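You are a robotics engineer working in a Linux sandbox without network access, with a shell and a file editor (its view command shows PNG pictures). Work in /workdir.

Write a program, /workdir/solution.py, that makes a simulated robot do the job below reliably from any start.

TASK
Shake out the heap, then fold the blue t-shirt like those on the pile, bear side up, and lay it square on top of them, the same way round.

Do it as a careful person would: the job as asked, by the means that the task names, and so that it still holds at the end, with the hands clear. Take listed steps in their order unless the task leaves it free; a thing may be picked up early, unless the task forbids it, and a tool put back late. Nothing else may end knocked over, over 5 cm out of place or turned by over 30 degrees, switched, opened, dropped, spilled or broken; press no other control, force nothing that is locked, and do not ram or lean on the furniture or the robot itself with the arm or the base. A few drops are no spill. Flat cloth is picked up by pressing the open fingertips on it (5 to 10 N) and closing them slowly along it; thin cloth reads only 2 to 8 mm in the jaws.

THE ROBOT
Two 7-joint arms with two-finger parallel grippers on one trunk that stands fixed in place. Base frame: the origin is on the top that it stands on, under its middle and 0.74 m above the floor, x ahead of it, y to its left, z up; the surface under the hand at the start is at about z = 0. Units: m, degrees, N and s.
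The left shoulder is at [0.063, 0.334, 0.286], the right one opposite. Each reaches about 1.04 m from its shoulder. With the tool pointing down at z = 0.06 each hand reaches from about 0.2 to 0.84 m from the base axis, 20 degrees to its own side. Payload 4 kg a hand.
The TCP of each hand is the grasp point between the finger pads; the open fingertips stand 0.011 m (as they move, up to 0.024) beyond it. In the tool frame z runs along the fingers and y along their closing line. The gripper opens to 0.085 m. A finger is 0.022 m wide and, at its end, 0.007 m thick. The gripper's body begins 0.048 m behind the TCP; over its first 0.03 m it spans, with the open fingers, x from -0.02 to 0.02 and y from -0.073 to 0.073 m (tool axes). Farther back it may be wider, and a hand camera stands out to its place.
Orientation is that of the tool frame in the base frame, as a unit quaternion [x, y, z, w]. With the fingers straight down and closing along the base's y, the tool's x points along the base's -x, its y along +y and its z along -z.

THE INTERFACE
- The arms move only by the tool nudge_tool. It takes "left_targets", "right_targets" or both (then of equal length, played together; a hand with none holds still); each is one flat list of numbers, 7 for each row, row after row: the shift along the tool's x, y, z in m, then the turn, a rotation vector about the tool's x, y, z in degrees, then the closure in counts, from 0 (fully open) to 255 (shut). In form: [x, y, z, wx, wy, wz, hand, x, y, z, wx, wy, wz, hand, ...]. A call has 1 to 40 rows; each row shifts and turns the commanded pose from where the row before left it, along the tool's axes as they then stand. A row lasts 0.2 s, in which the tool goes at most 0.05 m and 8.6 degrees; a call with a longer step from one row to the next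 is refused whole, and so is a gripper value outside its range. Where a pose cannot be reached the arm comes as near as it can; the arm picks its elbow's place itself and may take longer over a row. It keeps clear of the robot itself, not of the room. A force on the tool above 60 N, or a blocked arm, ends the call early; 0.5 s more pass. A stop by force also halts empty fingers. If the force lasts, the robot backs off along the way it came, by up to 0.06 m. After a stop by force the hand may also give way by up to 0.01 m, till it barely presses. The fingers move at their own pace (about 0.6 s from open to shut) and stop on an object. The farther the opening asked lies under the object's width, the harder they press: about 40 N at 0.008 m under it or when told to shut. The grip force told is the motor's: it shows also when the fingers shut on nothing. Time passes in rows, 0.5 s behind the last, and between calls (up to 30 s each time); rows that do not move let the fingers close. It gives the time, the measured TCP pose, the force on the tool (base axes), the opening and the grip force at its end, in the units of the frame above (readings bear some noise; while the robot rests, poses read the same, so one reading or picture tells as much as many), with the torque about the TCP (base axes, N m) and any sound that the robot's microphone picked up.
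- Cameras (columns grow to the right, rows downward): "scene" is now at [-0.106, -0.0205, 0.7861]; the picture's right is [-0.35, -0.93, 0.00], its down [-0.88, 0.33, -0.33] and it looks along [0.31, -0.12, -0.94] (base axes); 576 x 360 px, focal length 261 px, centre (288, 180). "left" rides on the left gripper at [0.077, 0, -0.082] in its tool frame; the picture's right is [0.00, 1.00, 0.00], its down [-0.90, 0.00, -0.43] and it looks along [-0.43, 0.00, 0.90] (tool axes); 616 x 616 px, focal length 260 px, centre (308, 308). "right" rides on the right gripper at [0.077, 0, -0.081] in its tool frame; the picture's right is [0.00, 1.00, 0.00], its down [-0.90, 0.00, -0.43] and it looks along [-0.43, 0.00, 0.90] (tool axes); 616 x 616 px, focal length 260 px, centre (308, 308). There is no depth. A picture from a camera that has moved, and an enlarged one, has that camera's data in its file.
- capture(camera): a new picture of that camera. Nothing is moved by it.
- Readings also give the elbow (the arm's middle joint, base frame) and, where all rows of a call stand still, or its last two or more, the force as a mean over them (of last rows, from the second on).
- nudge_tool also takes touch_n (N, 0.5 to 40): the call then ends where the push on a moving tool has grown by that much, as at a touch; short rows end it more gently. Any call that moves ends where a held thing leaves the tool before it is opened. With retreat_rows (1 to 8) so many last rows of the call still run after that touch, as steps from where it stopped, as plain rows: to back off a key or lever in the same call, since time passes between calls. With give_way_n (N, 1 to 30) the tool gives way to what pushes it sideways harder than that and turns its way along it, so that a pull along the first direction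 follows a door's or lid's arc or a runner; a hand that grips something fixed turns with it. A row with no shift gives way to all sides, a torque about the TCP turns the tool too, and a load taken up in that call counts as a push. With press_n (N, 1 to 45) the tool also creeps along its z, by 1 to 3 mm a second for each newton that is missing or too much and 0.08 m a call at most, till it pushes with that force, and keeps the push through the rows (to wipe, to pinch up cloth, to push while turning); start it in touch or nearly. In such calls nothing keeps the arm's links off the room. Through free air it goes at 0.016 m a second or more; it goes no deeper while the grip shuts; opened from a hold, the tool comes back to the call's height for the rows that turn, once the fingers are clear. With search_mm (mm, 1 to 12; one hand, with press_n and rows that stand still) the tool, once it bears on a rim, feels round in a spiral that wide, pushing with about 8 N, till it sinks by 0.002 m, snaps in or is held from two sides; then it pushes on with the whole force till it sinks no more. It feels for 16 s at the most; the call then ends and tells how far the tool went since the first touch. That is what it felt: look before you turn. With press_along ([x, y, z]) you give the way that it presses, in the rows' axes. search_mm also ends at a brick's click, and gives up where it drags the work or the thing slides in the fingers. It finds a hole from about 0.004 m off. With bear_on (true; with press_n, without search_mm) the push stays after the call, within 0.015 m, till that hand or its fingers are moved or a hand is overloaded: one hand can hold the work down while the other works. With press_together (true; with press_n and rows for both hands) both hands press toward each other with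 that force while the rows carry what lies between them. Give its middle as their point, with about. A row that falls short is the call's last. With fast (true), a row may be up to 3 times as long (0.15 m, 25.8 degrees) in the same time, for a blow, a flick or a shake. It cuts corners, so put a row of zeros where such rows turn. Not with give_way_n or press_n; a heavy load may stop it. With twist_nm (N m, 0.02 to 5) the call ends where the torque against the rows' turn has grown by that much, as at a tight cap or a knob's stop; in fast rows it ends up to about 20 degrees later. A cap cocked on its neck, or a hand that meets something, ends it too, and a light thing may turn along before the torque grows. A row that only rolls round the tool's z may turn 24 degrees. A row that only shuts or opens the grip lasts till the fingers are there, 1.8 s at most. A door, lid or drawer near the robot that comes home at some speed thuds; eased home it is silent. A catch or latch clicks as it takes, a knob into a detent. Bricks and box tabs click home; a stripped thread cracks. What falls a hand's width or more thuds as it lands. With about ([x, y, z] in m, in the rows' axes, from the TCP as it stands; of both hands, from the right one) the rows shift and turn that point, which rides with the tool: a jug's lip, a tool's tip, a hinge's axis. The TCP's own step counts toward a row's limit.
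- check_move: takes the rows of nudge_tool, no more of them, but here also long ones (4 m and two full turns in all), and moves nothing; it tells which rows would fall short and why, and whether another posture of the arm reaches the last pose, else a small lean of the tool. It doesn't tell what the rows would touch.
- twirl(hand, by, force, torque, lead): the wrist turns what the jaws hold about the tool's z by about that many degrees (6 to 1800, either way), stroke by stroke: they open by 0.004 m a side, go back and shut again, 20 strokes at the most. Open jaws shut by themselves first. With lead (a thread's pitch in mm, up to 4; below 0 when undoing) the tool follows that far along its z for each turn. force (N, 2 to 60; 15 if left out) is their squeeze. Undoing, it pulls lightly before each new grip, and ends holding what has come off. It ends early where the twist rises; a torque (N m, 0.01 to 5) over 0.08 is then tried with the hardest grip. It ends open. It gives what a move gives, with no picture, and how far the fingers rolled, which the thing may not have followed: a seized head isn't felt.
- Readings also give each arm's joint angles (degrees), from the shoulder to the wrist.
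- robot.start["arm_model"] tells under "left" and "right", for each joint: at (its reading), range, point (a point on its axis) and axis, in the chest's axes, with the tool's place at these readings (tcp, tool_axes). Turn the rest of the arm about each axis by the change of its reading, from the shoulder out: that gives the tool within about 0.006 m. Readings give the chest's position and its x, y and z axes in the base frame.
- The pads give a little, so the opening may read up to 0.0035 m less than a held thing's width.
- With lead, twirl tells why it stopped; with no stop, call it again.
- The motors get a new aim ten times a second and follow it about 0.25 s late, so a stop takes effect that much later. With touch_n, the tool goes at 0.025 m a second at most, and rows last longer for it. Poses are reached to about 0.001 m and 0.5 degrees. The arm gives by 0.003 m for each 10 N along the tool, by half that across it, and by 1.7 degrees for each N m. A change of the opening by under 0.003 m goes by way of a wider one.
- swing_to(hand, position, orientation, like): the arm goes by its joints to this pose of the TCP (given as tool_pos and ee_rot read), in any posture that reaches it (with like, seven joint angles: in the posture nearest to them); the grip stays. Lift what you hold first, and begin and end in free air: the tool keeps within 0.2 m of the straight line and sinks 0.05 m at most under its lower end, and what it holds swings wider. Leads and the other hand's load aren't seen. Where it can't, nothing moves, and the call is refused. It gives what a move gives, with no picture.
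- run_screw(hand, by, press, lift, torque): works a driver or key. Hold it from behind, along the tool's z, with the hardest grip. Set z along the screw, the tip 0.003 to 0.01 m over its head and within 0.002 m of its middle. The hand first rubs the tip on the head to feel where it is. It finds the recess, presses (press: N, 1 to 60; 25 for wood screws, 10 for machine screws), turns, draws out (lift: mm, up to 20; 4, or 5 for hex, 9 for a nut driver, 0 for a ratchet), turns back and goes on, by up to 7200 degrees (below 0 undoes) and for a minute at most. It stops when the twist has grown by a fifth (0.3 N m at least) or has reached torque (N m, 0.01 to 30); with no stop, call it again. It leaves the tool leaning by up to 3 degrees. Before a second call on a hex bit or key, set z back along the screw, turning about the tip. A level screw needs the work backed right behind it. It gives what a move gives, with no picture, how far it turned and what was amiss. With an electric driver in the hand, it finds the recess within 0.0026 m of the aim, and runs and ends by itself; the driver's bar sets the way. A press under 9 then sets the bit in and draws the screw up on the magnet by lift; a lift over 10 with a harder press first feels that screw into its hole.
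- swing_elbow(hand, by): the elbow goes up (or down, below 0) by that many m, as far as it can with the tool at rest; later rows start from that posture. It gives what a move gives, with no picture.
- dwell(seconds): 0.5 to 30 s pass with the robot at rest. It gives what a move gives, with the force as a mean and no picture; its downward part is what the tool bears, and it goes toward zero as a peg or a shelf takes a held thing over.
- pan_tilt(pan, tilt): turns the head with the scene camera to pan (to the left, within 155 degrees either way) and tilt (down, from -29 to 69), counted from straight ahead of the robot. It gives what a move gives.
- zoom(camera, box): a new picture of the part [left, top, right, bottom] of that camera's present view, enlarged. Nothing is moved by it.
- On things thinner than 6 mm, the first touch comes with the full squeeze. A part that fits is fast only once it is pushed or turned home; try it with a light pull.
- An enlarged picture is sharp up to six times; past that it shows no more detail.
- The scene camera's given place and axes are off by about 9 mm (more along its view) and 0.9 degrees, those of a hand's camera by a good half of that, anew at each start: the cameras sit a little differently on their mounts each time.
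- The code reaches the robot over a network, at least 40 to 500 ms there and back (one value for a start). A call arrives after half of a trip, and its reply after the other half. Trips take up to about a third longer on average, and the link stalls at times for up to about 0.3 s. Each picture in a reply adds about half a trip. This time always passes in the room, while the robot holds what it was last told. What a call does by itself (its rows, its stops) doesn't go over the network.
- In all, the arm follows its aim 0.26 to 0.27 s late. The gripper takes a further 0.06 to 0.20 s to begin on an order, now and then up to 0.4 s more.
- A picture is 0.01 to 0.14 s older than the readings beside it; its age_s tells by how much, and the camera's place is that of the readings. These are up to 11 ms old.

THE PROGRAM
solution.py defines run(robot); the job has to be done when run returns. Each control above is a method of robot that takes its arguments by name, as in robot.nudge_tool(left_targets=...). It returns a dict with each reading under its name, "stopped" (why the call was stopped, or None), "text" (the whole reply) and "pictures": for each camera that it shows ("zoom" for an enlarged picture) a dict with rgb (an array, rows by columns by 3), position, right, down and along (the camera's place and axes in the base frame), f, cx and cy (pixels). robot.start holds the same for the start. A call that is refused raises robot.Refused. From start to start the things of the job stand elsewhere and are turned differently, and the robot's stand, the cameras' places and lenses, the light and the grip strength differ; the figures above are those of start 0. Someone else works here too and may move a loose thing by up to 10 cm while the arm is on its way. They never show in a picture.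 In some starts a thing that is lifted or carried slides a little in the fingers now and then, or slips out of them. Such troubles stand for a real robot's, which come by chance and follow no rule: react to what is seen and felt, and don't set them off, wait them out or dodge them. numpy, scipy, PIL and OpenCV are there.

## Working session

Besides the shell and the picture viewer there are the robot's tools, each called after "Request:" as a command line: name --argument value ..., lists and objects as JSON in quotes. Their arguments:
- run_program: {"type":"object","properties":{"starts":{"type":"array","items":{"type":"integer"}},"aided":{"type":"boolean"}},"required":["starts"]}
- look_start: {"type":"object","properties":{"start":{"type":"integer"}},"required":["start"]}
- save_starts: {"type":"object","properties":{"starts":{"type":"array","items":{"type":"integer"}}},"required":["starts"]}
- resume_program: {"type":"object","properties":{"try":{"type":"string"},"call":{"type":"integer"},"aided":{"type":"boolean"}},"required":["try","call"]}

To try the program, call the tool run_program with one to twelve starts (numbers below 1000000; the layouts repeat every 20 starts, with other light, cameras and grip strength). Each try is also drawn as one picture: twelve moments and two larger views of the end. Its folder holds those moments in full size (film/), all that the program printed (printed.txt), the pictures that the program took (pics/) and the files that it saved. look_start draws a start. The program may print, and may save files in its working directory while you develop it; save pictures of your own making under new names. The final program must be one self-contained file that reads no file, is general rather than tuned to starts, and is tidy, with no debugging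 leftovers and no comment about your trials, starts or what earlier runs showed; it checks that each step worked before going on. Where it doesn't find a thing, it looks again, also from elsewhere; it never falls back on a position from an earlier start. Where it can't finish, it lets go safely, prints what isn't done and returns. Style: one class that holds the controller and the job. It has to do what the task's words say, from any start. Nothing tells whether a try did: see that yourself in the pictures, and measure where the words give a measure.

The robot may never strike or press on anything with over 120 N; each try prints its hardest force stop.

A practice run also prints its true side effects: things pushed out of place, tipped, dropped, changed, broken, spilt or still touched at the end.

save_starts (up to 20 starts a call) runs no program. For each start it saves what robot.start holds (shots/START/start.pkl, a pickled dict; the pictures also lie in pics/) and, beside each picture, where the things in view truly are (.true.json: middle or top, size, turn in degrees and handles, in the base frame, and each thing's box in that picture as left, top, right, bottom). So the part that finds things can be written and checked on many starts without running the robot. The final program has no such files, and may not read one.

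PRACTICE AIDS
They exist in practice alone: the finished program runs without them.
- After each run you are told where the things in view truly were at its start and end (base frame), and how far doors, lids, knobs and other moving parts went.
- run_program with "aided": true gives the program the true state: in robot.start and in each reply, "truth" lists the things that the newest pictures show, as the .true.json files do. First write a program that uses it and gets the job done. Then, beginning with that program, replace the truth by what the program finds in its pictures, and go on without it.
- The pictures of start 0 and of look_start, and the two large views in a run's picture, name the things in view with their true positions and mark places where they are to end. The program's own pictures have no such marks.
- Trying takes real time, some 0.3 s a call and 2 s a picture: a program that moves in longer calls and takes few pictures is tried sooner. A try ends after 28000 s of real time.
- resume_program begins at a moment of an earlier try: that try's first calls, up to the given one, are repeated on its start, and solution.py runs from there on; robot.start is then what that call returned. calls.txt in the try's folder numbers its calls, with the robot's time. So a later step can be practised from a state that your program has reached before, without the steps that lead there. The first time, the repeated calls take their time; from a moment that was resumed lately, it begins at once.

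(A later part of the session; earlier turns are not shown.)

View /workdir/runs/044_start314/film.png

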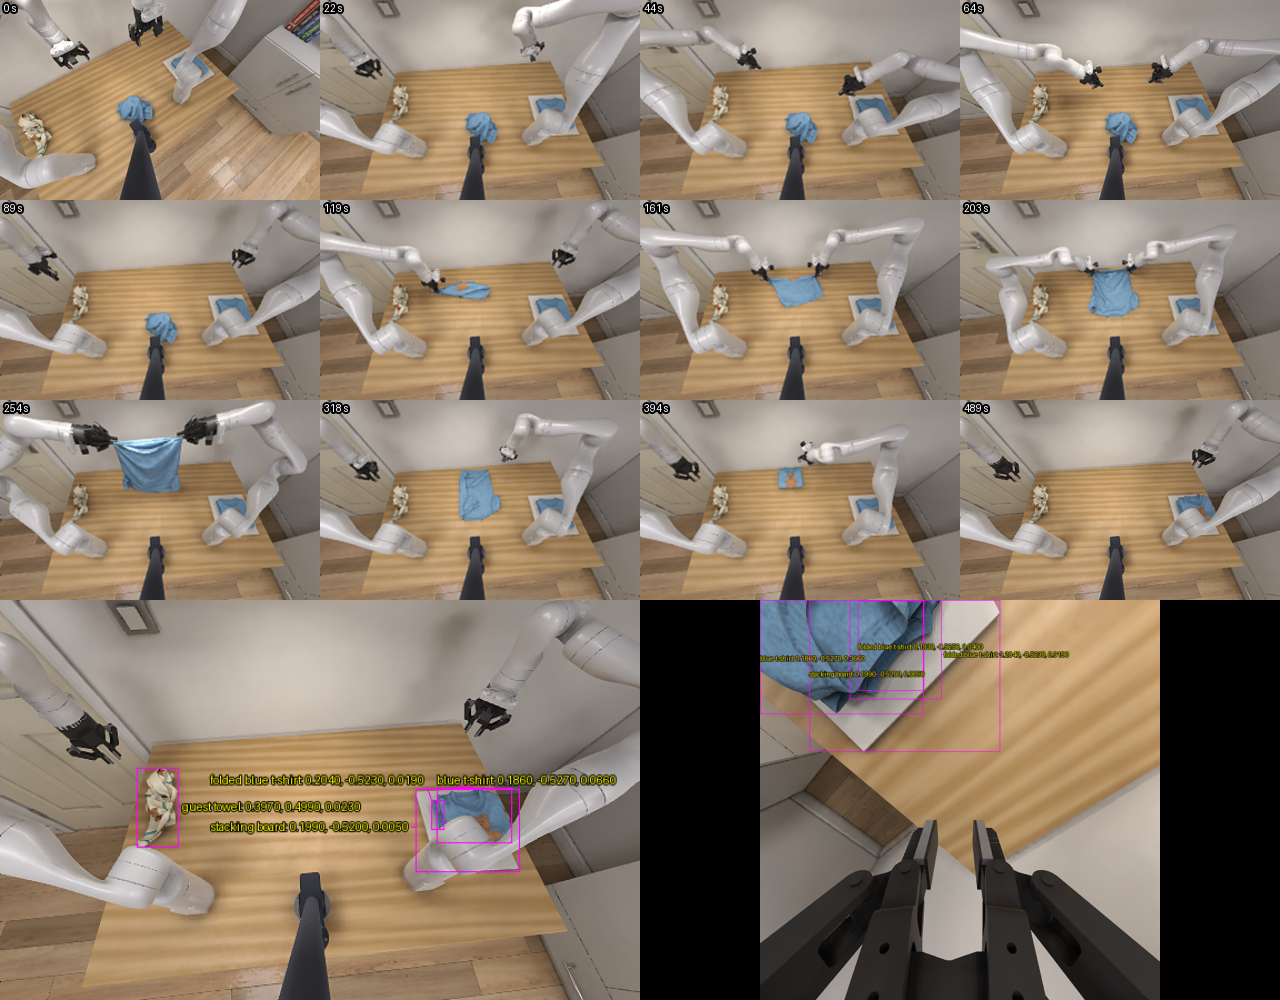

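View /workdir/pics/a.png

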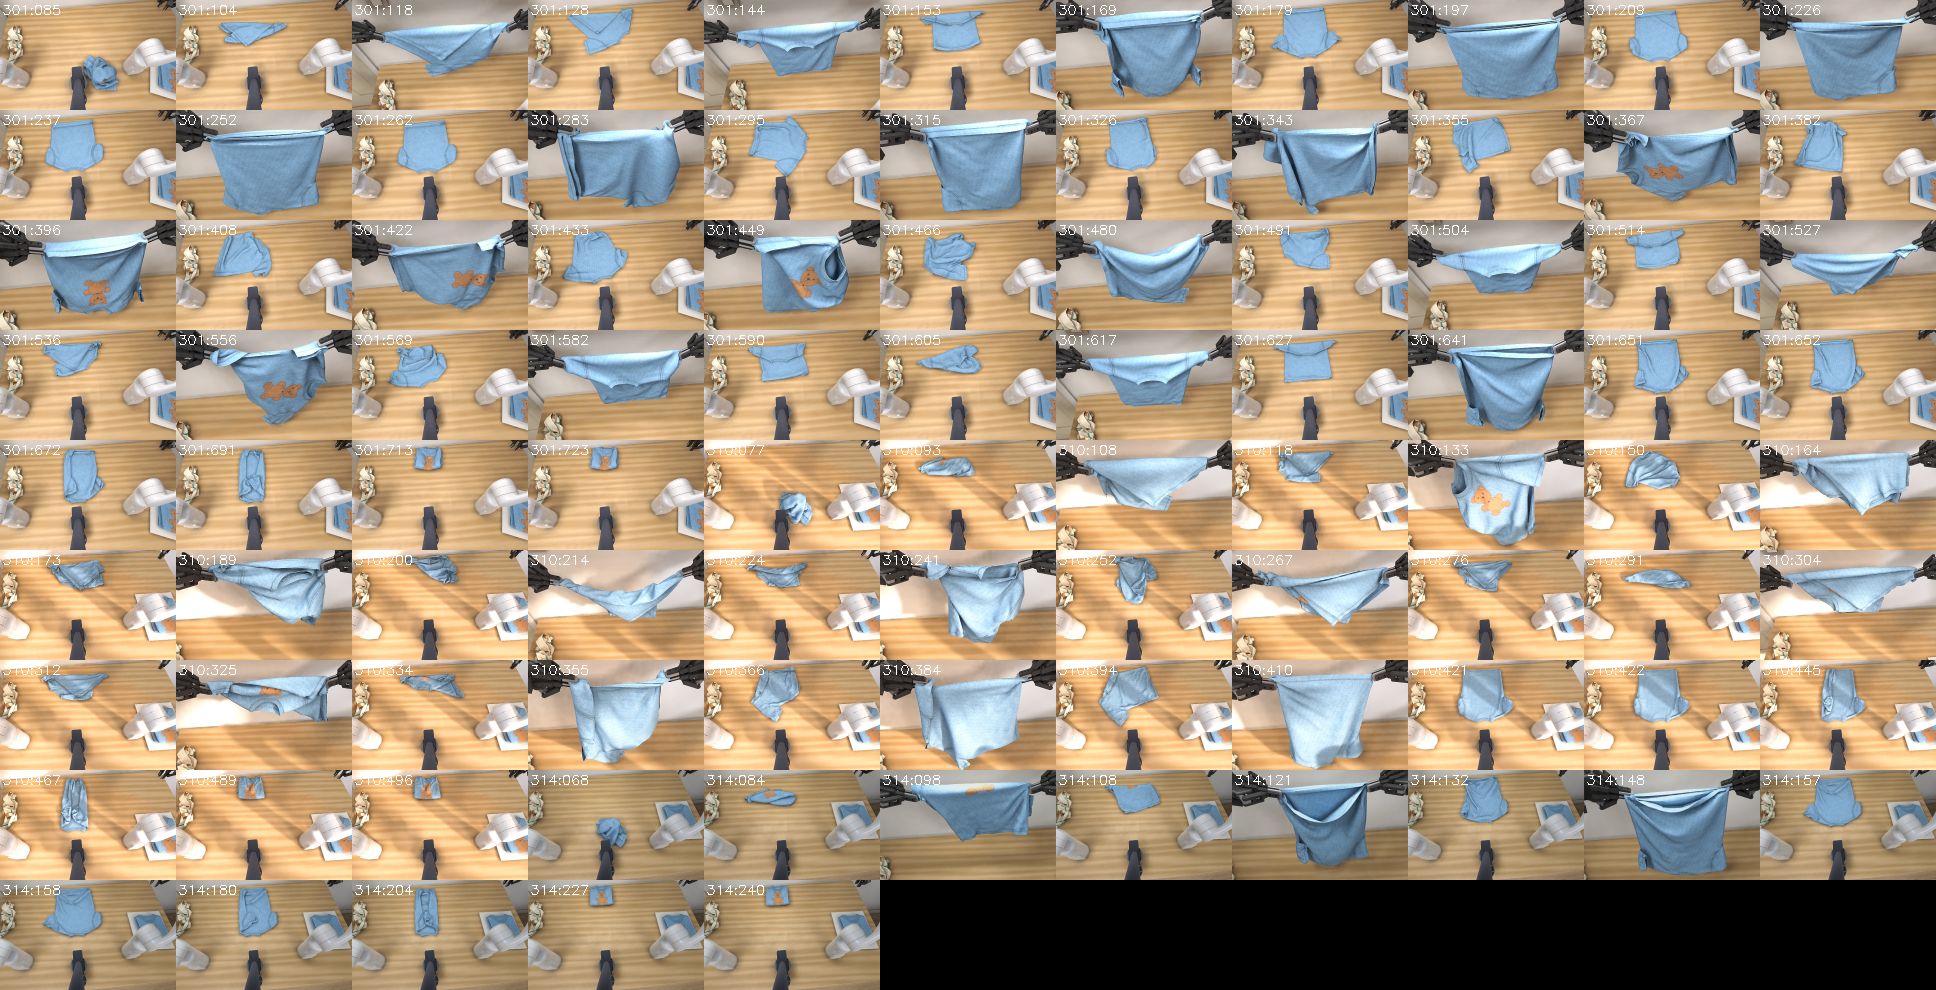

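```bash
cd /workdir && cp "$(ls runs/044_start314/pics/*_right.png | sort -t/ -k4 -n | tail -1)" pics/c.png
```

```text
(no output)
```

View /workdir/pics/c.png

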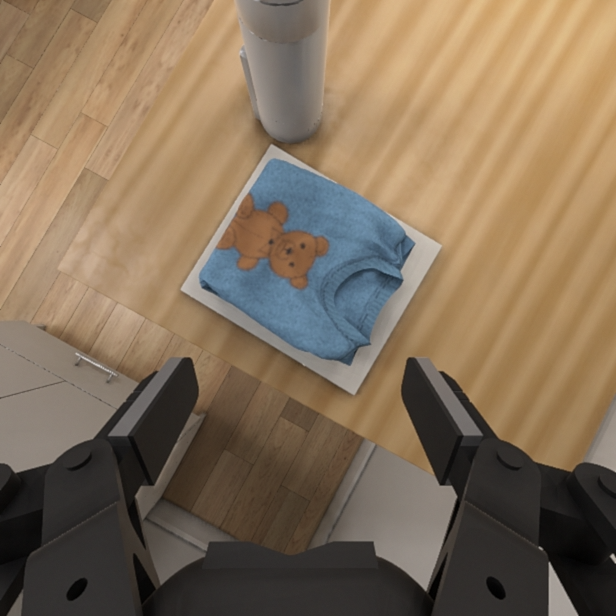

